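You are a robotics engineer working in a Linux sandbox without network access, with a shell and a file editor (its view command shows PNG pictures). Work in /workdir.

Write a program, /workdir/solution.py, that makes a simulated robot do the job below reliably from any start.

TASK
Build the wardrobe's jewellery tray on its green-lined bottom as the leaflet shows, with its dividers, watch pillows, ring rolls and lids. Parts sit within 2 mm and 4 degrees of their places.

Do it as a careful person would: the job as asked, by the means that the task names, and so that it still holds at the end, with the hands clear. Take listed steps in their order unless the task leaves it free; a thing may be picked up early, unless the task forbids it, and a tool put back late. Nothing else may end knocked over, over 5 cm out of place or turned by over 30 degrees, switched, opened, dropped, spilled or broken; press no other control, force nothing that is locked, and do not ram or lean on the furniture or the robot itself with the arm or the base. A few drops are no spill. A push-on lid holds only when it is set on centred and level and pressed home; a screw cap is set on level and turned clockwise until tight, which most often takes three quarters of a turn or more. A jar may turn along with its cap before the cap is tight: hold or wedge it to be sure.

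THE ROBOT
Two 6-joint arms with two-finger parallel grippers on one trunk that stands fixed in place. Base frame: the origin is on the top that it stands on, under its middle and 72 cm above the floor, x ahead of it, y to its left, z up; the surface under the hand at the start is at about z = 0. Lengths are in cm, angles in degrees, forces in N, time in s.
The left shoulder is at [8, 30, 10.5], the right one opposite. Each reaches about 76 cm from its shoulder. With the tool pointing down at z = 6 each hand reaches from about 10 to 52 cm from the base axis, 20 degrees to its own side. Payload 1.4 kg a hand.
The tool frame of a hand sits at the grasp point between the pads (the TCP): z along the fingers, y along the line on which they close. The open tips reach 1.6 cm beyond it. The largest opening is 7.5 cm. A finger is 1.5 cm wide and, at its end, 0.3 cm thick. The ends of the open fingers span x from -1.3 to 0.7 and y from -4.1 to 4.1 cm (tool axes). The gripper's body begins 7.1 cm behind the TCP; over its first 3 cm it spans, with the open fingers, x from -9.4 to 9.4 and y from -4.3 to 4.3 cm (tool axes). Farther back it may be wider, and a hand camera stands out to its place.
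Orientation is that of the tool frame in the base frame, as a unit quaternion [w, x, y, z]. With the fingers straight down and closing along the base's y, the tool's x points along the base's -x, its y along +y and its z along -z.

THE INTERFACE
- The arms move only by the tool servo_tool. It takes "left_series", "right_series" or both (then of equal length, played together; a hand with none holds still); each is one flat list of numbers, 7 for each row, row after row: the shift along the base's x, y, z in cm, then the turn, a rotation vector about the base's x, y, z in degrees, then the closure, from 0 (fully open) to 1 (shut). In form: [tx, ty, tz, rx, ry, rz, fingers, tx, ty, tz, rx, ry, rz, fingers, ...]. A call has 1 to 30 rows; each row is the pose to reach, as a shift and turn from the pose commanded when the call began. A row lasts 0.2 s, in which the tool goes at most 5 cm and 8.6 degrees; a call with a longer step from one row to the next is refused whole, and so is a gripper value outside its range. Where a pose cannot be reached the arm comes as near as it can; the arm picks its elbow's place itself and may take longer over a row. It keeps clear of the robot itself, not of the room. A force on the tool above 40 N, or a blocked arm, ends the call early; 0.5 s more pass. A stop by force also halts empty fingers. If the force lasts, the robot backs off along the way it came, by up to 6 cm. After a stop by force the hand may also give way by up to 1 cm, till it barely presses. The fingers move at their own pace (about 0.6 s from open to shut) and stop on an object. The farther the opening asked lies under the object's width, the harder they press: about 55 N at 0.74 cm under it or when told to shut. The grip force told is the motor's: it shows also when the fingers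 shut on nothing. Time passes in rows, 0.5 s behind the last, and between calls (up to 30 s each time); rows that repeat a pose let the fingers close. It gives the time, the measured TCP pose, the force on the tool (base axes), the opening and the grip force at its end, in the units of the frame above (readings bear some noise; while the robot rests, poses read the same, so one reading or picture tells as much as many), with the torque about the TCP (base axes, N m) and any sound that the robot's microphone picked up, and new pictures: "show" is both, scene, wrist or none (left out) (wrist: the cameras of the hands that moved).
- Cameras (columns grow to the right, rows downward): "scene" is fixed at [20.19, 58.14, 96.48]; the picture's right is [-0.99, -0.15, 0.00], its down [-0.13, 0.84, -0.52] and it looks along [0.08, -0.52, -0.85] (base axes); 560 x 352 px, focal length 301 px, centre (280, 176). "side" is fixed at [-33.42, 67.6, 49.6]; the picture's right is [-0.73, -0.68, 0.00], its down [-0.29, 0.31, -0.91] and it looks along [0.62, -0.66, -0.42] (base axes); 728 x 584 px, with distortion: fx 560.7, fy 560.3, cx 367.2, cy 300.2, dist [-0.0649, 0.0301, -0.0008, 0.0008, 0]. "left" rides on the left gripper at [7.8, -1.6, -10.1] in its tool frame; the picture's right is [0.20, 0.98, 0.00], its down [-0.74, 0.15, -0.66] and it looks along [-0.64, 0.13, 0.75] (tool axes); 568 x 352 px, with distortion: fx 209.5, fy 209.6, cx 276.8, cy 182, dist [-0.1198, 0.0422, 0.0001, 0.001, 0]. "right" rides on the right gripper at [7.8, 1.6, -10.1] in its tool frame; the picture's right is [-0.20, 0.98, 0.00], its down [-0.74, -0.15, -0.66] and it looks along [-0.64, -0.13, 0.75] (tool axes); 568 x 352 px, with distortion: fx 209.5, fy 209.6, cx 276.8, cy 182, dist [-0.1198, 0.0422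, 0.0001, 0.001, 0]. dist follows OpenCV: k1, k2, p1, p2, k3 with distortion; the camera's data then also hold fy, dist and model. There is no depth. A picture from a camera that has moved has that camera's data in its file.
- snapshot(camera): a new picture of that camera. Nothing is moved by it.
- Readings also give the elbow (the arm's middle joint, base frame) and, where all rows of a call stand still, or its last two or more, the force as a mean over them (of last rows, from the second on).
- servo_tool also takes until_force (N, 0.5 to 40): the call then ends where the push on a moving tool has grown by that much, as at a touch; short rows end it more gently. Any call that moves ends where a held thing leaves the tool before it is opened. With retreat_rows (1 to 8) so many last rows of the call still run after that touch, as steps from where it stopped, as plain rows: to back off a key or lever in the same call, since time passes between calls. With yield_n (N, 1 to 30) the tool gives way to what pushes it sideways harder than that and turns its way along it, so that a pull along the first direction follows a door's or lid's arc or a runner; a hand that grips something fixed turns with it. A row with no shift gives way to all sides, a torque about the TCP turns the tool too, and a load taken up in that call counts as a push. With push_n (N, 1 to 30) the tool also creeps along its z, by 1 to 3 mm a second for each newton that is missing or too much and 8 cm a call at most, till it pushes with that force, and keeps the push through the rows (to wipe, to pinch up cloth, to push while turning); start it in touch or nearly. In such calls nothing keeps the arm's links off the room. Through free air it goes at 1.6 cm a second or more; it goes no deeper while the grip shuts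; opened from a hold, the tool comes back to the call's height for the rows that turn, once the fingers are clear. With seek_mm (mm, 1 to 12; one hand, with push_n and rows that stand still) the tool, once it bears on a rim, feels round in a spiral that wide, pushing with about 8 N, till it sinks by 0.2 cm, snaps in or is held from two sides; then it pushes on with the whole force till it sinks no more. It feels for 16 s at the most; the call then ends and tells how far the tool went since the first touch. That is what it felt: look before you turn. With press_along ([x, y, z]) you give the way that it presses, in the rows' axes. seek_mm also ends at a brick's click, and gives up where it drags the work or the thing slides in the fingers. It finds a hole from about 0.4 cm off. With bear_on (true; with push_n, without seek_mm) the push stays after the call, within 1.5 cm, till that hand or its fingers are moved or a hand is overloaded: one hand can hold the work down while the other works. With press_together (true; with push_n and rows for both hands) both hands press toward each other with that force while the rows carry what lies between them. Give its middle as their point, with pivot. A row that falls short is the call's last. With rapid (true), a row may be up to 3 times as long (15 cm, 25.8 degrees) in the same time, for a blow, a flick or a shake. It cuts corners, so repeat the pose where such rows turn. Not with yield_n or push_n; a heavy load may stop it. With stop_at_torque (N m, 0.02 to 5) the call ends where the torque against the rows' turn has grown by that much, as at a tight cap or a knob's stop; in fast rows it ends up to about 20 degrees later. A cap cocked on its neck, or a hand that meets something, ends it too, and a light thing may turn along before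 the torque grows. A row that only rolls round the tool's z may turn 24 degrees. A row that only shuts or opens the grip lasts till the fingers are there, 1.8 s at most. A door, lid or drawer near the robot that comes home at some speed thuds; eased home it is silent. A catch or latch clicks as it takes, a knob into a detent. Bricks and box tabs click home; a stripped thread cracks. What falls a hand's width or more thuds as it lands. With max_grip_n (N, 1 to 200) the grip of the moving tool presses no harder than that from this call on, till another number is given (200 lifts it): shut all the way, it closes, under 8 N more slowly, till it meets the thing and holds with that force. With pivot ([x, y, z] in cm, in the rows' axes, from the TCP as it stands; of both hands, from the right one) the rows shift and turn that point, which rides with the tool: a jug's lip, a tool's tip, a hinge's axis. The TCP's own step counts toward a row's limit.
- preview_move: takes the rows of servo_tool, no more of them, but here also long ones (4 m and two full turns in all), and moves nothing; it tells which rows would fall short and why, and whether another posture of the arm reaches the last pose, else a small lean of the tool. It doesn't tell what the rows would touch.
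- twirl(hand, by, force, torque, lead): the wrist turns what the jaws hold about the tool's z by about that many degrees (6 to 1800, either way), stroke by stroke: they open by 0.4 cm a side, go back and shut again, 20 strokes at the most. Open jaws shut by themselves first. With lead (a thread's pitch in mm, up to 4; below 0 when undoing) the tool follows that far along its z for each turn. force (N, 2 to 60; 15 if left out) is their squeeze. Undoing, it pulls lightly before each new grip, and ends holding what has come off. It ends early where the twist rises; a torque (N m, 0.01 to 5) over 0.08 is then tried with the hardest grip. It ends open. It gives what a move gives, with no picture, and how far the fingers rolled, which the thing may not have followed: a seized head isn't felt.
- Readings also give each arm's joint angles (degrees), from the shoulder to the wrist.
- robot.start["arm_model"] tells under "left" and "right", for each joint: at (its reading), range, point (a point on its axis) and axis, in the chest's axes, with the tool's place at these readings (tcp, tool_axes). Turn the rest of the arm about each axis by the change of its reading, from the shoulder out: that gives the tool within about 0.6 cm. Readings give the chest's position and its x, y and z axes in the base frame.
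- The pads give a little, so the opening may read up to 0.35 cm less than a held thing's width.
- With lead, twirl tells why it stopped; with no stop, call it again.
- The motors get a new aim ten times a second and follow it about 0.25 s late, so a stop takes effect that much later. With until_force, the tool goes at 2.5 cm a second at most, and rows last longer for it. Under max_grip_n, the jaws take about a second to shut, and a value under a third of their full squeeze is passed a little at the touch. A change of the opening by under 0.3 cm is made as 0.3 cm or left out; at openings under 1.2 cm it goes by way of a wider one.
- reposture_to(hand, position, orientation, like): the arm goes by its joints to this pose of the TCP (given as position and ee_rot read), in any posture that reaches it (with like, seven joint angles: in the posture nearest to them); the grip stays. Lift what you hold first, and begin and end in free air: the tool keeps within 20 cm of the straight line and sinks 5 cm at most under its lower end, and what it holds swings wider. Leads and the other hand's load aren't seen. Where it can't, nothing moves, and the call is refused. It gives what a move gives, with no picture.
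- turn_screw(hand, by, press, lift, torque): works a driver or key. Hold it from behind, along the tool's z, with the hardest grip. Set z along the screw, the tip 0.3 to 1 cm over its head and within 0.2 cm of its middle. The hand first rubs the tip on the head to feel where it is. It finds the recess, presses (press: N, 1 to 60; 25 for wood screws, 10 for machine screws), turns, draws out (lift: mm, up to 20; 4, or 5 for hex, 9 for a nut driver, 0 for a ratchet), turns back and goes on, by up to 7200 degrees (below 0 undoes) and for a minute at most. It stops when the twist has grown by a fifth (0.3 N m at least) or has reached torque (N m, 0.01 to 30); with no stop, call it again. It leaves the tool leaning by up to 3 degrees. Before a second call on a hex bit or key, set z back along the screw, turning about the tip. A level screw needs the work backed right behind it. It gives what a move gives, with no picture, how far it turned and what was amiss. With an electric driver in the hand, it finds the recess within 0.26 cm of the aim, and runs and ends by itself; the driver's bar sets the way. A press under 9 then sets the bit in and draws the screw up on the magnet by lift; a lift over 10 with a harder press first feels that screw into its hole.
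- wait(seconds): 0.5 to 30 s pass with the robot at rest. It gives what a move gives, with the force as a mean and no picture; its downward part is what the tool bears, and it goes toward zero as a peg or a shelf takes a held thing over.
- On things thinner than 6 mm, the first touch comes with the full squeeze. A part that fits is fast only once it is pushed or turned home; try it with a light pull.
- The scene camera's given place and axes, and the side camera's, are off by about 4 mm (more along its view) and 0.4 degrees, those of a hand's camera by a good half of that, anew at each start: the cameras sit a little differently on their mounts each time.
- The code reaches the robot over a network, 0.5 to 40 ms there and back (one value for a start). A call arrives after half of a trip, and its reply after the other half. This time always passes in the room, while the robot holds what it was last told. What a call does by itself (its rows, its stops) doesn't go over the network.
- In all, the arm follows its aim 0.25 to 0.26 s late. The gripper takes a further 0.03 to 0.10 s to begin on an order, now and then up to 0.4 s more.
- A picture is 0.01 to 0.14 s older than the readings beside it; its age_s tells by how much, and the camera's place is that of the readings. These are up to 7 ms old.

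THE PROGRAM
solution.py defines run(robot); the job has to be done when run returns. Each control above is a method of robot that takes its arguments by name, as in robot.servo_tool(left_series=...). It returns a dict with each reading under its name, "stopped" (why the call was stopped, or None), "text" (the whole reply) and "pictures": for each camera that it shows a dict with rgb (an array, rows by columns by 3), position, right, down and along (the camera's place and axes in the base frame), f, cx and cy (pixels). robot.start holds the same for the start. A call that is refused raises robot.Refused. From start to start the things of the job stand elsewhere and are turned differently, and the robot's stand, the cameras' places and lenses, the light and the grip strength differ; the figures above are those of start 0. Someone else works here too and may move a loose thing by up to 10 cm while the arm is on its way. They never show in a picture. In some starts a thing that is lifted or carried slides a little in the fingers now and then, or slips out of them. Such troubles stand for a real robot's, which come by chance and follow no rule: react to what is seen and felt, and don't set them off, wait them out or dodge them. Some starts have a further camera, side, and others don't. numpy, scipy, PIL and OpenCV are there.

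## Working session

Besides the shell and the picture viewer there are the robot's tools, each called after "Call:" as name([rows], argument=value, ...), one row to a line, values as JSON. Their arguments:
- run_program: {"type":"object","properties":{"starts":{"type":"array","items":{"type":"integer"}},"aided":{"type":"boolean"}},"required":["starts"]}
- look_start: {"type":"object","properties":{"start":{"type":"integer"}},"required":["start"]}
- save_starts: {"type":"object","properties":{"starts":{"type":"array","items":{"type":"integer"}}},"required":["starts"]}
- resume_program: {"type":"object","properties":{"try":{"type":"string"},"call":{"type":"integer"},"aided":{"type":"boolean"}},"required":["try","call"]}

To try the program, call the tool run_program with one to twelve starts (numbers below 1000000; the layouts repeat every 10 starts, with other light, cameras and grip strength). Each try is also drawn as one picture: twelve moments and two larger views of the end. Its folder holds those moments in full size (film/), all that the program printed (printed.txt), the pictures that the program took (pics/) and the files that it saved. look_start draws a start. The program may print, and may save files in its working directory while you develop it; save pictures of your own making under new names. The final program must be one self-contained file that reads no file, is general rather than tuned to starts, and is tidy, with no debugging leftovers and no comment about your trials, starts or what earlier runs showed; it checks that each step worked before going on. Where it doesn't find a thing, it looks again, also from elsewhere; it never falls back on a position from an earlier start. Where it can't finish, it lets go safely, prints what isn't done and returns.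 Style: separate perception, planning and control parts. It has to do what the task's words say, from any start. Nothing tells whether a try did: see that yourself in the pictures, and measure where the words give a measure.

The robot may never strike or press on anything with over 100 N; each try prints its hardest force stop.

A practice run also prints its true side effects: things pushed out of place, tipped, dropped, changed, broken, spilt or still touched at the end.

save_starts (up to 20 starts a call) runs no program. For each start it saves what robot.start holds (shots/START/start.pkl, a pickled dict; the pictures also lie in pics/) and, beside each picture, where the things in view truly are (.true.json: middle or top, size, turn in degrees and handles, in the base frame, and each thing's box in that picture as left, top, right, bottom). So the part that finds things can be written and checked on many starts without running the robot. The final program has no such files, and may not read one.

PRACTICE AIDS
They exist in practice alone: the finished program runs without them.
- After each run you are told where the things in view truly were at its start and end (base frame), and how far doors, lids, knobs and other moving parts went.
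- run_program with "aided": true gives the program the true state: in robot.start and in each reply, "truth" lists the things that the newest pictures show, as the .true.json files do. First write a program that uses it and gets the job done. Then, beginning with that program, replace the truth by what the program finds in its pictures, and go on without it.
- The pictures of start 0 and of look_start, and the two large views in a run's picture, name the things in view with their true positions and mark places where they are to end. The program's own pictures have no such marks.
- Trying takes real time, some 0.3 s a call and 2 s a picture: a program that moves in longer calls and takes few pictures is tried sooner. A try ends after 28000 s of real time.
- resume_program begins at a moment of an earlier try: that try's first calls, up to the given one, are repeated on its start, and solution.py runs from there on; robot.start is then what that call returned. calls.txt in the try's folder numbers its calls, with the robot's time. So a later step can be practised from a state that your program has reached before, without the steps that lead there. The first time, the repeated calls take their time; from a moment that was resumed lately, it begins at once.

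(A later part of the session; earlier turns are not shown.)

```bash
cd /workdir; ls; wc -l src/*.py dev/*.py; cat src/00_head.py src/10_kit.py
```

```text
body.py
build.py
dev
exlib.py
exlib2.py
kin.py
pics
runs
shots
solution.py
src
start0
tmp
tools.py
   115 src/00_head.py
   190 src/10_kit.py
   124 src/20_arm_model.py
   221 src/30_pictures.py
   401 src/35_tracker.py
   358 src/40_finder.py
   143 src/50_planner.py
   237 src/55_route.py
   173 src/60_arm.py
   151 src/65_fitting.py
   250 src/70_job.py
    61 dev/aid.py
   172 dev/core0.py
     3 dev/cp.py
     7 dev/ed.py
    40 dev/geom.py
    80 dev/hooks.py
     5 dev/lib.py
    12 dev/run_aided.py
    10 dev/run_full.py
     9 dev/run_survey.py
    18 dev/t1.py
    51 dev/t10.py
    11 dev/t11.py
    21 dev/t12.py
     7 dev/t13.py
     7 dev/t14.py
    14 dev/t15.py
    11 dev/t16.py
    14 dev/t17.py
    14 dev/t18.py
     7 dev/t19.py
    69 dev/t2.py
    12 dev/t20.py
     7 dev/t21.py
    30 dev/t3.py
    41 dev/t4.py
    22 dev/t5.py
    26 dev/t6.py
    26 dev/t7.py
    34 dev/t8.py
    15 dev/t9.py
     7 dev/v.py
  3226 total
"""Builds the jewellery tray with two arms.

The file has four parts: models (geometry, the kit, the arms), perception (finding and
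tracking things in the pictures), planning (grasps and paths) and control (the moves
and the job). Lengths are in cm, angles in degrees, and poses are 4 x 4 matrices.
"""
import itertools
from collections import namedtuple
from functools import cache, cached_property
from types import SimpleNamespace

import cv2
import numpy as np
from scipy import ndimage
from scipy.spatial import ConvexHull
from scipy.spatial.distance import cdist
from scipy.spatial.transform import Rotation

SIDES = ('left', 'right')
X, Y, Z = range(3)
norm = np.linalg.norm


class Trouble(Exception):
    """A step did not work out."""


def other_side(side):
    return SIDES[1 - SIDES.index(side)]


# ======================================================================================
# Models: poses
# ======================================================================================

def rot(vector):
    return cv2.Rodrigues(np.radians(np.asarray(vector, float)))[0]


def rotvec(matrix):
    return Rotation.from_matrix(matrix).as_rotvec(degrees=True)


def pose(position=(0, 0, 0), rotation=np.eye(3)):
    T = np.eye(4)
    T[:3, :3], T[:3, 3] = rotation, position
    return T


def shift(x=0, y=0, z=0):
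    return pose((x, y, z))


def turn(axis, angles):
    """The rotation about one axis, for one angle or for an array of them."""
    angles = np.radians(angles)
    i, j = (axis + 1) % 3, (axis + 2) % 3
    T = np.zeros(np.shape(angles) + (4, 4))
    T[..., axis, axis] = T[..., 3, 3] = 1
    T[..., i, i] = T[..., j, j] = np.cos(angles)
    T[..., j, i] = np.sin(angles)
    T[..., i, j] = -T[..., j, i]
    return T


def flat(x, y, z, yaw):
    return shift(x, y, z) @ turn(Z, yaw)


def inv(T):
    return np.linalg.inv(T)


def apply(T, points):
    return np.asarray(points, float) @ T[:3, :3].T + T[:3, 3]


def apply_each(poses, points):
    return points @ np.swapaxes(poses[..., :3, :3], -1, -2) + poses[..., None, :3, 3]


def nudge(T, step):
    """Shifts a pose and turns it about its own origin, both in its parent's axes."""
    return pose(T[:3, 3] + step[:3], rot(step[3:]) @ T[:3, :3])


def difference(A, B):
    """The step that nudges pose B onto pose A."""
    return np.r_[A[:3, 3] - B[:3, 3], rotvec(A[:3, :3] @ B[:3, :3].T)]


def between(A, B, shares):
    """Poses on the straight way from A to B."""
    step = difference(B, A)
    return np.array([nudge(A, share * step) for share in shares])


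def screws(axes, origin):
    """Turns a nudge in these axes about this origin into a twist about the base origin."""
    return np.block([[axes, np.radians(np.cross(origin, axes.T).T)], [np.zeros((3, 3)), axes]])


def heading(T):
    return np.degrees(np.arctan2(T[1, 0], T[0, 0]))


def is_upright(T):
    return T[Z, Z] > .8


def grid(*axes):
    return np.array(list(itertools.product(*axes)), float)


HALF_TURN = turn(Z, 180)


# ======================================================================================
# Models: the kit
# ======================================================================================

TABLE, WALNUT, GREEN, PINE, RED, CREAM, BRASS, UNKNOWN = range(8)


class Solid:
    """A convex piece of one material; a smooth one has no edges but its outline."""

    def __init__(self, cloud, material, smooth=False):
        hull = ConvexHull(cloud)
        self.material, self.smooth = material, smooth
        self.cloud = hull.points[hull.vertices]
        self.planes = np.unique(hull.equations.round(5), axis=0)
        self.low, self.high = self.cloud.min(0), self.cloud.max(0)

    def distance(self, points):
        """How far points are outside a box or a wedge; below zero inside."""
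        beyond = points @ self.planes[:, :3].T + self.planes[:, 3]
        return norm(np.maximum(beyond, 0), axis=-1) + np.minimum(beyond.max(-1), 0)


def box(x, y, z, material):
    """A box from three ranges; a single number is a size about the origin."""
    return Solid(grid(*[(-r / 2, r / 2) if np.isscalar(r) else r for r in (x, y, z)]), material)


def peg(x, y, rings, material):
    angles = np.linspace(0, 2 * np.pi, 16, endpoint=False)
    return Solid([(x + r * np.cos(a), y + r * np.sin(a), z) for r, z in rings for a in angles],
                 material, smooth=True)


def cushion(size, radius, material):
    corner = np.array([v for v in grid(*[(0, .42, 1)] * 3) if v.max() == 1])
    corner = np.array(size) / 2 - radius + radius * corner / norm(corner, axis=1)[:, None]
    cloud = np.vstack([corner * signs for signs in grid(*[(-1, 1)] * 3)])
    return Solid(cloud + (0, 0, size[Z] / 2), material, smooth=True)


def between_cuts(length, cuts):
    """What is left of a length after cuts (middle, width) on both sides of its middle."""
    ends = sorted(s * middle + e * width / 2 for middle, width in cuts
                  for s in (-1, 1) for e in (-1, 1))
    ends = [-length / 2, *ends, length / 2]
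    return list(zip(ends[::2], ends[1::2]))


class Shape:
    """Solids that form one thing, and fewer that bound it for the arms to keep clear of."""

    def __init__(self, solids, bounds=None):
        self.solids = solids
        self.low = np.min([s.low for s in solids], 0)
        self.high = np.max([s.high for s in solids], 0)
        self.size, self.middle = self.high - self.low, (self.high + self.low) / 2
        self.bounds = bounds or [box(*zip(self.low, self.high), UNKNOWN)]

    def distance(self, points):
        return np.min([bound.distance(points) for bound in self.bounds], 0)

    @cached_property
    def edges(self, spacing=.3):
        """Rows of point and step along those edges that the joined boxes still have."""
        boxes = [s for s in self.solids if len(s.cloud) == 8 and s.material != UNKNOWN]
        rows = [np.zeros((0, 6))]
        for solid, axis, corner in itertools.product(boxes, range(3), grid((0, 1), (0, 1))):
            size, across = solid.high - solid.low, [(axis + 1) % 3, (axis + 2) % 3]
            if size[axis] < .2:
                continue
            count = max(2, int(size[axis] / spacing))
            step = np.eye(3)[axis] * size[axis] / count
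            points = solid.low + np.outer(np.arange(count) + .5, step)
            points[:, across] += corner * size[across]
            around = np.full((4, count), -1)
            for materials, side in zip(around, ((-1, -1), (1, -1), (1, 1), (-1, 1))):
                probe = points.copy()
                probe[:, across] += .004 * np.array(side)
                for other in boxes:
                    materials[((probe > other.low) & (probe < other.high)).all(1)] = other.material
            a, b, c, d = around
            level = ((a == b) & (c == d)) | ((a == d) & (b == c))
            rows.append(np.c_[points, np.tile(step, (count, 1))][~level & (around.min(0) < 0)])
        return np.unique(np.vstack(rows).round(4), axis=0)

    def corners(self):
        return grid(*zip(self.low, self.high))

    @cached_property
    def skin(self):
        """Points on the edges of the bounding box."""
        corners = self.corners()
        return np.vstack([np.linspace(a, b, 2 + int(norm(a - b) / 1.2))
                          for a, b in itertools.combinations(corners, 2) if (a != b).sum() == 1])


def wall(length, thickness, grooves):
    back, cut, front = -thickness / 2, thickness / 2 - .4, thickness / 2
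    return [box(length, (back, cut), (0, 4.5), WALNUT)] + \
        [box(x, (cut, front), (0, 4.5), WALNUT) for x in between_cuts(length, grooves)]


def divider(length, notch_at, whole, notched):
    return [box(length, .6, whole, PINE)] + \
        [box(x, .6, notched, PINE) for x in between_cuts(length, [(notch_at, .68)])]


SLOTS, SLOT_FLOOR = (-6.75, -2.25, 2.25, 6.75), .9


def holder(length):
    """A plate with two combs; the boards stand in them along its x."""
    rails = [sorted(s * np.array([length / 2 - 2.3, length / 2 - .8])) for s in (-1, 1)]
    teeth = between_cuts(17.5, [(y, 1) for y in SLOTS if y > 0])
    plate = box(length, 17.5, (0, .6), PINE)
    return Shape([plate] + [box(x, 17.5, (.6, .9), PINE) for x in rails]
                 + [box(x, y, (.9, 2.1), PINE) for x in rails for y in teeth],
                 bounds=[plate] + [box(x, 17.5, (.6, 2.1), PINE) for x in rails])


FLOOR, WALL_TOP, DIVIDER_TOP = .8, 5.3, 4.4     # heights in the tray's frame
PINS = grid((-8.5, 8.5), (-8.9, 8.9), (FLOOR + 1,))


def lined_bottom():
    plate, lining = box(27, 19, (0, FLOOR), WALNUT), box(23.7, 16.5, (FLOOR, FLOOR + .04), GREEN)
    pins = [peg(x, y, [(.3, FLOOR), (.3, top - .15), (.18, top)], PINE) for x, y, top in PINS]
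    return Shape([plate, lining] + pins,
                 bounds=[plate] + [box(*zip(pin.low, pin.high), PINE) for pin in pins])


BOTTOM, LONG_WALL, SHORT_WALL, LONG_DIVIDER, SHORT_DIVIDER, ROLL, PILLOW, LID = KIT = (
    'bottom', 'long wall', 'short wall', 'long divider', 'short divider', 'ring roll',
    'watch pillow', 'lid')
LONG_HOLDER, SHORT_HOLDER, LEAFLET = 'long holder', 'short holder', 'leaflet'
BOARDS = (LONG_WALL, SHORT_WALL, LONG_DIVIDER, SHORT_DIVIDER)
HELD_IN = dict(zip(BOARDS, (LONG_HOLDER, SHORT_HOLDER) * 2))

# Each origin is under the thing's middle; x is along its length and grooves face +y.
SHAPES = {kind: Shape(solids) for kind, solids in {
    LONG_WALL: wall(27, 1.2, [(12.4, 1.08), (4.2, .68)]),
    SHORT_WALL: wall(17.32, 1, [(2.9, .68)]),
    LONG_DIVIDER: divider(24.52, 4.2, (0, 1.8), (1.8, 3.6)),
    SHORT_DIVIDER: divider(17.32, 2.9, (1.8, 3.6), (0, 1.8)),
    ROLL: [cushion((7.6, 2.5, 3.2), .83, RED)],
    PILLOW: [cushion((7.2, 5, 3.8), 1.1, CREAM)],
    LID: [box(7.66, 4.95, (0, .4), WALNUT), box(8.3, 4.95, (.4, 1), WALNUT),
          peg(0, 0, [(.6, 1), (.6, 2.6)], BRASS)],
}.items()}
EASEL = [Solid([(x, y, z) for x in (-21, 21) for y, z in ((-11.75, 0), (11.75, 0), (8, 23.6),
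                                                          (11.75, 23.6))], UNKNOWN)]
SHAPES.update({BOTTOM: lined_bottom(), LONG_HOLDER: holder(20), SHORT_HOLDER: holder(14),
               LEAFLET: Shape(EASEL, EASEL)})


def marks(*groups):
    return np.vstack([np.c_[grid(*where), np.tile(normal, (len(grid(*where)), 1))]
                      for *where, normal in groups])


# Points in the grooves, notches and holes that tell which way round a board is, each with the
# normal of its face.
MARKS = {
    LONG_WALL: marks(((-12.4, -4.2, 4.2, 12.4), (.6,), (.7, 2.2, 3.8), (0, 1, 0)),
                     ((-12.4, -4.2, 4.2, 12.4), (.42,), (4.5,), (0, 0, 1)),
                     ((-8.5, 8.5), (-.1, 0, .1), (0,), (0, 0, -1))),
    SHORT_WALL: marks(((-2.9, 2.9), (.5,), (.7, 2.2, 3.8), (0, 1, 0)),
                      ((-2.9, 2.9), (.32,), (4.5,), (0, 0, 1))),
    LONG_DIVIDER: marks(*[((-4.2, 4.2), (.3 * s,), (2.4, 3), (0, s, 0)) for s in (-1, 1)]),
    SHORT_DIVIDER: marks(*[((-2.9, 2.9), (.3 * s,), (.6, 1.2), (0, s, 0)) for s in (-1, 1)]),
}


def pair(x, y, z, yaw):
    return [flat(x, y, z, yaw), flat(-x, -y, z, yaw + 180)]


# The places in the tray's frame, in the leaflet's order.
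PLACES = {
    LONG_WALL: pair(0, -8.9, FLOOR, 0),
    SHORT_WALL: pair(12.4, 0, FLOOR, 90),
    LONG_DIVIDER: pair(0, -2.9, FLOOR, 0),
    SHORT_DIVIDER: pair(4.2, 0, FLOOR, 90),
    ROLL: pair(0, -1.28, FLOOR, 0),
    PILLOW: pair(8.2, 0, FLOOR, 0),
    LID: pair(0, -5.75, DIVIDER_TOP - .4, 0),
}
```

```bash
cd /workdir; cat src/20_arm_model.py src/30_pictures.py
```

```text
# ======================================================================================
# Models: the arms
# ======================================================================================

class Chain:
    """Nominal kinematics of an arm: a turret, three pitch joints, a wrist yaw and a roll."""

    def __init__(self, start, side):
        model, joints = start['arm_model'][side], [0, 1, 3, 4, 5, 6]
        mirror = -np.sign(model['axis'][0][Z])
        sense, zero = np.array([mirror, 1, 1, 1, mirror, mirror]), np.array([0, 0, 0, 0, 90, 0])
        at = zero + sense * (np.array(model['at'])[joints] - zero)
        self.limits = np.sort(zero + sense * (np.array(model['range'])[joints].T - zero), 0).T
        chest = np.array(start['chest position'])
        points = np.array(model['point'])[joints] + chest
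        self.base = points[0] * (1, 1, 0)
        turret = flat(*self.base, -at[0])
        _, shoulder, elbow, wrist, yaw_joint, _ = apply(inv(turret), points)
        along = rot((0, at[1:4].sum(), 0))[:, Z]
        self.shoulder = shoulder * (1, 0, 1)
        self.upper = norm(elbow - shoulder)
        self.fore = rot((0, -at[1:3].sum(), 0)) @ (elbow - wrist) * (-1, 0, -1)
        self.neck = (yaw_joint - wrist) @ along
        centre = apply(turret, wrist + self.neck * along)
        self.tool = np.array(model['tool_axes']) @ (model['tcp'] + chest - centre)

    def links(self, q):
        """The frames of the six joints and of the tool, for one posture or many."""
        q = np.moveaxis(np.asarray(q, float), -1, 0)
        steps = (pose(self.base) @ turn(Z, -q[0]), pose(self.shoulder) @ turn(Y, q[1]),
                 shift(z=self.upper) @ turn(Y, q[2]), pose(self.fore) @ turn(Y, q[3]),
                 shift(z=self.neck) @ turn(X, 90 - q[4]), turn(Z, -q[5]), pose(self.tool))
        return list(itertools.accumulate(steps, np.matmul))

    def forward(self, q):
        return self.links(q)[-1]

    def inverse(self, T):
        """The elbow-up joint angles for tool poses; NaN where they are out of reach."""
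        wrist = T[..., :3, 3] - T[..., :3, :3] @ self.tool - self.base
        azimuth = np.degrees(np.arctan2(wrist[..., Y], wrist[..., X]))
        R = turn(Z, -azimuth) @ T
        pitch = np.arctan2(R[..., 0, 2], R[..., 2, 2]) % (2 * np.pi)
        out = np.hypot(wrist[..., X], wrist[..., Y]) - self.shoulder[X] - self.neck * np.sin(pitch)
        up = wrist[..., Z] - self.shoulder[Z] - self.neck * np.cos(pitch)
        a, b = self.upper, norm(self.fore)
        with np.errstate(invalid='ignore'):
            bend = np.arccos((out ** 2 + up ** 2 - a * a - b * b) / (2 * a * b))
        lift = np.arctan2(out, up) - np.arctan2(b * np.sin(bend), a + b * np.cos(bend))
        elbow = bend - np.arctan2(self.fore[X], self.fore[Z])
        yaw = np.arccos(np.clip(-R[..., 1, 2], -1, 1))
        roll = -np.arctan2(R[..., 1, 0], R[..., 1, 1])
        angles = (-np.radians(azimuth), lift, elbow, pitch - lift - elbow, yaw, roll)
        return np.degrees(np.stack(angles, -1))

    def margin(self, q):
        """How far postures are from a joint limit, or from having the wrist over the base."""
        room = np.minimum(q - self.limits[:, 0], self.limits[:, 1] - q).min(-1)
        out = self.links(q * (0, 1, 1, 1, 1, 1))[4][..., X, 3] - self.base[X]
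        return np.nan_to_num(np.minimum(room, 3 * (out - 9)), nan=-90)

    def balls(self, q):
        """Centres of the balls of LINK_BALLS, for one posture or many."""
        frames = np.stack(self.links(q), -3)[..., LINK_BALLS[:, 0].astype(int), :3, :]
        return (frames[..., :3] @ LINK_BALLS[:, 1:4, None])[..., 0] + frames[..., 3]


def row_of_balls(link, start, end, radius, count):
    return np.c_[np.full(count, link), np.linspace(start, end, count), np.full(count, radius)]


# Balls that enclose an arm behind its fingers: link, centre in that link's frame, radius.
LINK_BALLS = np.vstack([
    row_of_balls(0, (0, 0, 2.5), (1, 0, 9), 5.3, 3),
    row_of_balls(1, (0, 0, 4), (0, 0, 20), 4.2, 5),
    row_of_balls(2, (0, 0, 0), (-5, 0, 3), 5.5, 2),
    row_of_balls(2, (-6, 0, 7), (-6, 0, 21), 3.8, 5),
    row_of_balls(3, (0, 0, 0), (0, 0, 7), 5, 3),
    row_of_balls(4, (-6, 0, 0), (0, 0, 3), 4.6, 2),
    row_of_balls(6, (-6.5, -2.2, -10), (-6.5, 2.2, -10), 3.4, 2),
    row_of_balls(6, (-2.5, -2.2, -10), (-2.5, 2.2, -10), 3.4, 2),
    row_of_balls(6, (1.5, 0, -12), (5, 0, -12), 2.2, 2),
    row_of_balls(6, (8, 0, -11), (8, 0, -11), 3.4, 1),
])
BALL_RADII = LINK_BALLS[:, 4]
MAST_BALLS = np.vstack([(0, 0, 2, 6), row_of_balls(0, (0, 0, 7), (-12, 0, 48), 4, 10)[:, 1:]])

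# Cuts through a finger in the tool frame: z, least x, greatest x, thickness.
FINGER_CUTS = ((1.55, -.8, .6, .22), (-2, -3.3, .9, .6), (-5.5, -5, 1.2, 2.4),
               (-7.3, -5.5, 1.2, 2.4))
FINGERTIP = FINGER_CUTS[0][0]
FULL_OPENING = 7.5
RAISED = np.array([0, -22, 98, 72, 90, 0.])     # a posture with the hand high and drawn in


def finger_points(opening):
    """Points on the outline of both fingers, in the tool frame."""
    points = []
    for a, b in zip(FINGER_CUTS, FINGER_CUTS[1:-1]):
        for z, low, high, thickness in np.linspace(a, b, 4, endpoint=False):
            outer = opening / 2 + thickness
            across = np.linspace(low, high, 2 + int((high - low) / .8))
            points.append(grid(across, (-outer, outer), (z,)))
    return np.vstack(points)


def gripper_shape(side, opening, grow=.25):
    """What the gripper hides from a camera, drawn slightly too large."""
    mirror = 1 if side == 'left' else -1
    solids = [Solid([(x, sign * (opening / 2 + y), z + grow) for z, low, high, thickness in cuts
                     for x in (low - grow, high + grow) for y in (-.6 * grow, thickness + grow)],
                    UNKNOWN)
              for sign in (-1, 1) for cuts in zip(FINGER_CUTS, FINGER_CUTS[1:])]
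    rack = mirror * (opening / 2 + np.array([-3.8, 2]))
    solids.append(Solid(grid((-1.5, .7), rack, (-8, -6.1)), UNKNOWN))
    solids.append(Solid(grid((-9, .1), (-5.8 * mirror, 5.4 * mirror), (-14, -6.9)), UNKNOWN))
    return Shape(solids)


def read_pose(reply, side):
    w, x, y, z = reply[side + '_ee_rot']
    return pose(reply[side + '_position'], Rotation.from_quat((x, y, z, w)).as_matrix())


# ======================================================================================
# Perception: pictures
# ======================================================================================

# Colours as shares of the bare table's: brightness L, warmth R - B and tint R + B - 2 G.
# Each row: mean and spread of L; then, for warmth and tint, value at L = 0, slope and spread.
COLOURS = np.array([
    (.9, .25, .03, -.02, .05, 0, 0, .016),            # TABLE
    (.41, .2, .222, .05, .055, -.012, .127, .022),    # WALNUT
    (.5, .13, -.036, 0, .035, -.09, -.25, .04),       # GREEN
    (.7, .3, .28, .183, .06, -.071, .015, .025),      # PINE
    (.39, .16, .255, .353, .07, .325, .434, .08),     # RED
    (.96, .3, .105, .157, .032, -.032, -.005, .016),  # CREAM
    (.6, .35, .377, .359, .08, -.053, -.204, .04),    # BRASS
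    (.18, .13, .035, 0, .035, 0, .02, .018),          # UNKNOWN, mostly the gripper's black
], np.float32)


def material_odds(light, warmth, tint):
    odds = np.dstack([np.exp(-.5 * (((light - l0) / ls) ** 2 + ((warmth - w0 - w1 * light) / ws) ** 2
                                    + ((tint - t0 - t1 * light) / ts) ** 2)) / (ls * ws * ts)
                      for l0, ls, w0, w1, ws, t0, t1, ts in COLOURS])
    return (odds / (odds.sum(2, keepdims=True) + 5)).astype(np.float16)


def sample(image, uv):
    """The image's channels at pixel positions of shape (rows, columns, 2)."""
    parts = [cv2.remap(np.ascontiguousarray(image[..., i:i + 4], np.float32), uv.astype(np.float32),
                       None, cv2.INTER_LINEAR, borderMode=cv2.BORDER_REPLICATE)
             for i in range(0, image.shape[2], 4)]
    return np.dstack(parts)


def camera_pose(picture):
    u, _, v = np.linalg.svd(np.array([picture['right'], picture['down'], picture['along']]).T)
    return pose(picture['position'], u @ v)


class View:
    """A picture with its lens, its pose and, for each pixel, the odds of each material."""

    def __init__(self, picture, whites):
        self.rgb = picture['rgb']
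        self.size = np.array(self.rgb.shape[1::-1])
        self.pose = camera_pose(picture)
        self.focal = np.array([picture['f'], picture.get('fy', picture['f'])], float)
        self.centre = np.array([picture['cx'], picture['cy']]) - .5
        self.distortion = np.array(picture.get('dist', np.zeros(5)), float)
        smooth = cv2.GaussianBlur(self.rgb.astype(np.float32), (0, 0), .6)
        red, green, blue = cv2.split(smooth / self.table_colour(smooth, whites))
        self.warmth = (red - blue).astype(np.float16)
        self.materials = material_odds((red + green + blue) / 3, red - blue, red + blue - 2 * green)

    def table_colour(self, image, whites):
        """The bare table's colour: the bluest common grey where the table should be. Its hue
        is pooled with that in the camera's earlier pictures, to which it is added."""
        uv, depth = self.project(grid(np.arange(3, 55, 1.), np.arange(-55, 55, 1.), (0,)))
        u, v = uv[self.inside(uv) & (depth > 1)].astype(int).T
        seen = image[v, u]
        hue = seen / (seen.mean(1, keepdims=True) + 1)
        grey = (seen.mean(1) > 100) & (np.abs(hue - 1) < .11).all(1)
        if grey.sum() > 60:
            warmth = hue[grey, 0] - hue[grey, 2]
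            whites.append(np.median(seen[grey][warmth < np.percentile(warmth, 20) + .04], 0))
        known = np.array(whites or [(180, 180, 180)], np.float32)
        return np.median(known / known.mean(1, keepdims=True), 0) * known[-1].mean()

    def project(self, points):
        local = (points - self.pose[:3, 3]) @ self.pose[:3, :3]
        x, y = np.moveaxis(np.clip(local[..., :2] / np.maximum(local[..., 2:], 1e-3), -3, 3), -1, 0)
        k1, k2, p1, p2, k3 = self.distortion
        r = x * x + y * y
        gain = 1 + r * (k1 + r * (k2 + r * k3))
        bent = np.stack([x * gain + 2 * p1 * x * y + p2 * (r + 2 * x * x),
                         y * gain + 2 * p2 * x * y + p1 * (r + 2 * y * y)], -1)
        return bent * self.focal + self.centre, local[..., 2]

    def rays(self, uv):
        """The rays through pixels, each as long as one unit of depth."""
        lens = np.array([[self.focal[0], 0, self.centre[0]], [0, self.focal[1], self.centre[1]],
                         [0, 0, 1]])
        xy = cv2.undistortPointsIter(np.ascontiguousarray(uv, float).reshape(-1, 1, 2), lens,
                                     self.distortion, None, None, (3, 20, 1e-7)).reshape(-1, 2)
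        return np.c_[xy, np.ones(len(xy))] @ self.pose[:3, :3].T

    def slopes(self, edges):
        """How far edge points move across their edges, in pixels, for a cm along each base axis."""
        return np.stack([((self.project(edges.point + d)[0] - edges.uv) * edges.across).sum(1)
                         for d in 1e-3 * np.eye(3)], 1) / 1e-3

    def inside(self, uv, border=1):
        return ((uv > border) & (uv < self.size - 1 - border)).all(-1)

    def pixels(self, stride):
        """The middles of the squares of a grid over the picture."""
        v, u = np.mgrid[:self.size[1]:stride, :self.size[0]:stride]
        return np.dstack([u, v]) + (stride - 1) / 2

    def hide(self, scene, stride=6):
        """Marks the pixels that the things of a scene cover, and some around them."""
        uv = self.pixels(stride)
        covered = cast(self.pose[:3, 3], self.rays(uv), scene)[2].reshape(uv.shape[:2]) >= 0
        self.clear = ~ndimage.binary_dilation(covered).repeat(stride, 0).repeat(stride, 1)

    def shows(self, points):
        """Whether points are in the picture and not hidden."""
        uv, depth = self.project(points)
        u, v = np.moveaxis(np.clip(uv, 0, self.size - 1).astype(int), -1, 0)
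        return self.inside(uv) & (depth > 2) & self.clear[v, u]


# What a camera may see: placed shapes, and balls (x, y, z, radius) that only hide things.
Scene = namedtuple('Scene', 'things balls')


def alone(shape, T):
    return Scene([(shape, T)], np.zeros((0, 4)))


def cast(origin, rays, scene):
    """What rays meet first: depth, index of the thing, material and normal."""
    count = len(rays)
    depth, normal = np.full(count, 1e4), np.zeros((count, 3))
    thing, material = np.full(count, -1), np.full(count, -1)
    for index, (shape, T) in enumerate(scene.things):
        start, local = apply(inv(T), origin), rays @ T[:3, :3] + 1e-9
        a, b = (shape.low - start) / local, (shape.high - start) / local
        enter, leave = np.minimum(a, b).max(1), np.maximum(a, b).min(1)
        near = np.flatnonzero((enter < leave) & (leave > 0) & (enter < depth))
        for solid in shape.solids if len(near) else ():
            slope = local[near] @ solid.planes[:, :3].T + 1e-12
            reach = -(solid.planes[:, :3] @ start + solid.planes[:, 3]) / slope
            entries = np.where(slope < 0, reach, -1e9)
            enter, leave = entries.max(1), np.where(slope > 0, reach, 1e9).min(1)
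            met = (enter < leave) & (enter > 0) & (enter < depth[near])
            hit = near[met]
            depth[hit], thing[hit], material[hit] = enter[met], index, solid.material
            normal[hit] = 0 if solid.smooth else \
                solid.planes[entries[met].argmax(1), :3] @ T[:3, :3].T
    centres, lengths = scene.balls[:, :3] - origin, (rays ** 2).sum(1)[:, None]
    closest = rays @ centres.T / lengths
    within = (centres ** 2).sum(1) - closest ** 2 * lengths < scene.balls[:, 3] ** 2
    hidden = (within & (closest > 0) & (closest < depth[:, None])).any(1)
    depth[hidden], thing[hidden], material[hidden] = 0, -1, UNKNOWN
    return depth, thing, material, normal


def outline(view, shape, T):
    """Rows of point, step and smoothness along a thing's edges and curved outlines."""
    rows = [np.c_[shape.edges, np.zeros(len(shape.edges))]]
    for solid in shape.solids:
        seen = apply(inv(view.pose) @ T, solid.cloud) if solid.smooth else None
        if seen is not None and seen[:, Z].min() > 1:
            order = cv2.convexHull((seen[:, :2] / seen[:, 2:]).astype(np.float32),
                                   returnPoints=False)[:, 0]
            for a, b in zip(solid.cloud[order], solid.cloud[np.roll(order, -1)]):
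                count = max(1, int(norm(b - a) / .3))
                step = (b - a) / count
                rows.append(np.c_[a + np.outer(np.arange(count) + .5, step),
                                  np.tile([*step, 1], (count, 1))])
    return np.vstack(rows)


def expected_edges(view, scene, count):
    """The edge points of the scene's first things that should show in a view."""
    rows = [np.zeros((0, 10))]
    for index, (shape, T) in enumerate(scene.things[:count]):
        edge = outline(view, shape, T)
        points = apply(T, edge[:, :3])
        uv, depth = view.project(points)
        step = 10 * (view.project(points + .1 * edge[:, 3:6] @ T[:3, :3].T)[0] - uv)
        length = norm(step, axis=1) + 1e-9
        thinned = np.diff(np.floor(np.cumsum(np.minimum(length / 3, 1))), prepend=0) > 0
        keep = (depth > 2) & view.inside(uv, 4) & (length > .2) & thinned
        rows.append(np.c_[np.full(len(uv), index), points, uv, step[:, ::-1] * (-1, 1)
                          / length[:, None], depth, edge[:, 6]][keep])
    rows = np.vstack(rows)
    if not len(rows):
        return None
    owner, uv, across, depth = rows[:, 0].astype(int), rows[:, 4:6], rows[:, 6:8], rows[:, 8]
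    probes = uv[:, None] + np.array([-2.2, -.3, .3, 2.2])[:, None] * across[:, None]
    met, thing, material, normal = [a.reshape(len(rows), 4, *a.shape[1:]) for a in
                                    cast(view.pose[:3, 3], view.rays(probes), scene)]
    slack = np.where(rows[:, 9] > 0, 1.2, .15 + .012 * depth)
    own = ((thing == owner[:, None]) & (np.abs(met - depth[:, None]) < slack[:, None]))[:, 1:3]
    alike = (np.diff(material) == 0) & (np.abs(np.diff(normal, axis=1)).sum(2) < .3)
    shows = own.any(1) & (met[:, 1:3].min(1) > depth - slack) & ~alike[:, 1] \
        & (material != UNKNOWN).all(1)
    lit = (normal[:, ::3, Z] > .7) & (thing[:, ::3] == owner[:, None])
    same = material[:, 0] == material[:, 3]
    worth = np.where(alike[:, 0] & alike[:, 2], 1, .15) * np.where(same & ~lit.any(1), .15, 1) \
        * np.where(rows[:, 3] < .45, .15, 1)
    edges = dict(owner=owner, point=rows[:, 1:4], uv=uv, across=across, depth=depth, worth=worth,
                 material=material[:, ::3], brighter=same * np.diff(lit.astype(int))[:, 0])
    return SimpleNamespace(**{k: v[shows] for k, v in edges.items()}) if shows.any() else None


def edge_scores(view, edges, reach):
    """Looks across each expected edge in steps of half a pixel. Gives for each step how well
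    the picture shows this edge there (0 to 1), and the exact offset at which it does."""
    half = int(2 * reach) + 4
    offsets = np.arange(-half, half + 1) / 2
    line = edges.uv[:, None] + offsets[:, None] * edges.across[:, None]
    along = (edges.across[:, ::-1] * (1, -1))[:, None]
    profile = sum(sample(view.rgb, line + d * along) for d in (-1, 0, 1)) / 3
    slope = norm(profile[:, 3:-1] - profile[:, 1:-3] + .7 * (profile[:, 4:] - profile[:, :-4]),
                 axis=2) / 2.4
    a, b, c = slope[:, 1:-3], slope[:, 2:-2], slope[:, 3:-1]
    odds, rows = sample(view.materials, line), np.arange(len(line))
    before, after = (np.where(this[:, None] >= 0, odds[rows, :, this], 1 - odds[rows, :, other])
                     for this, other in (edges.material.T, edges.material.T[::-1]))
    light = profile.sum(2) + 1
    contrast = (light[:, 8:] - light[:, :-8]) / (light[:, 8:] + light[:, :-8])
    score = ((b >= a) & (b > c) & (b > 3.5)) * b / (b + 12) \
        * (.08 + before[:, :-8]) * (.08 + after[:, 8:]) \
        * np.where(contrast * edges.brighter[:, None] < 0, .15, 1)
    peak = np.clip(.25 * (a - c) / np.minimum(a - 2 * b + c, -1e-6), -.5, .5)
    exact = offsets[4:-4] + peak + .39 * contrast       # blur moves edges to their dark side
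    return np.minimum(1, score / .3), exact
```

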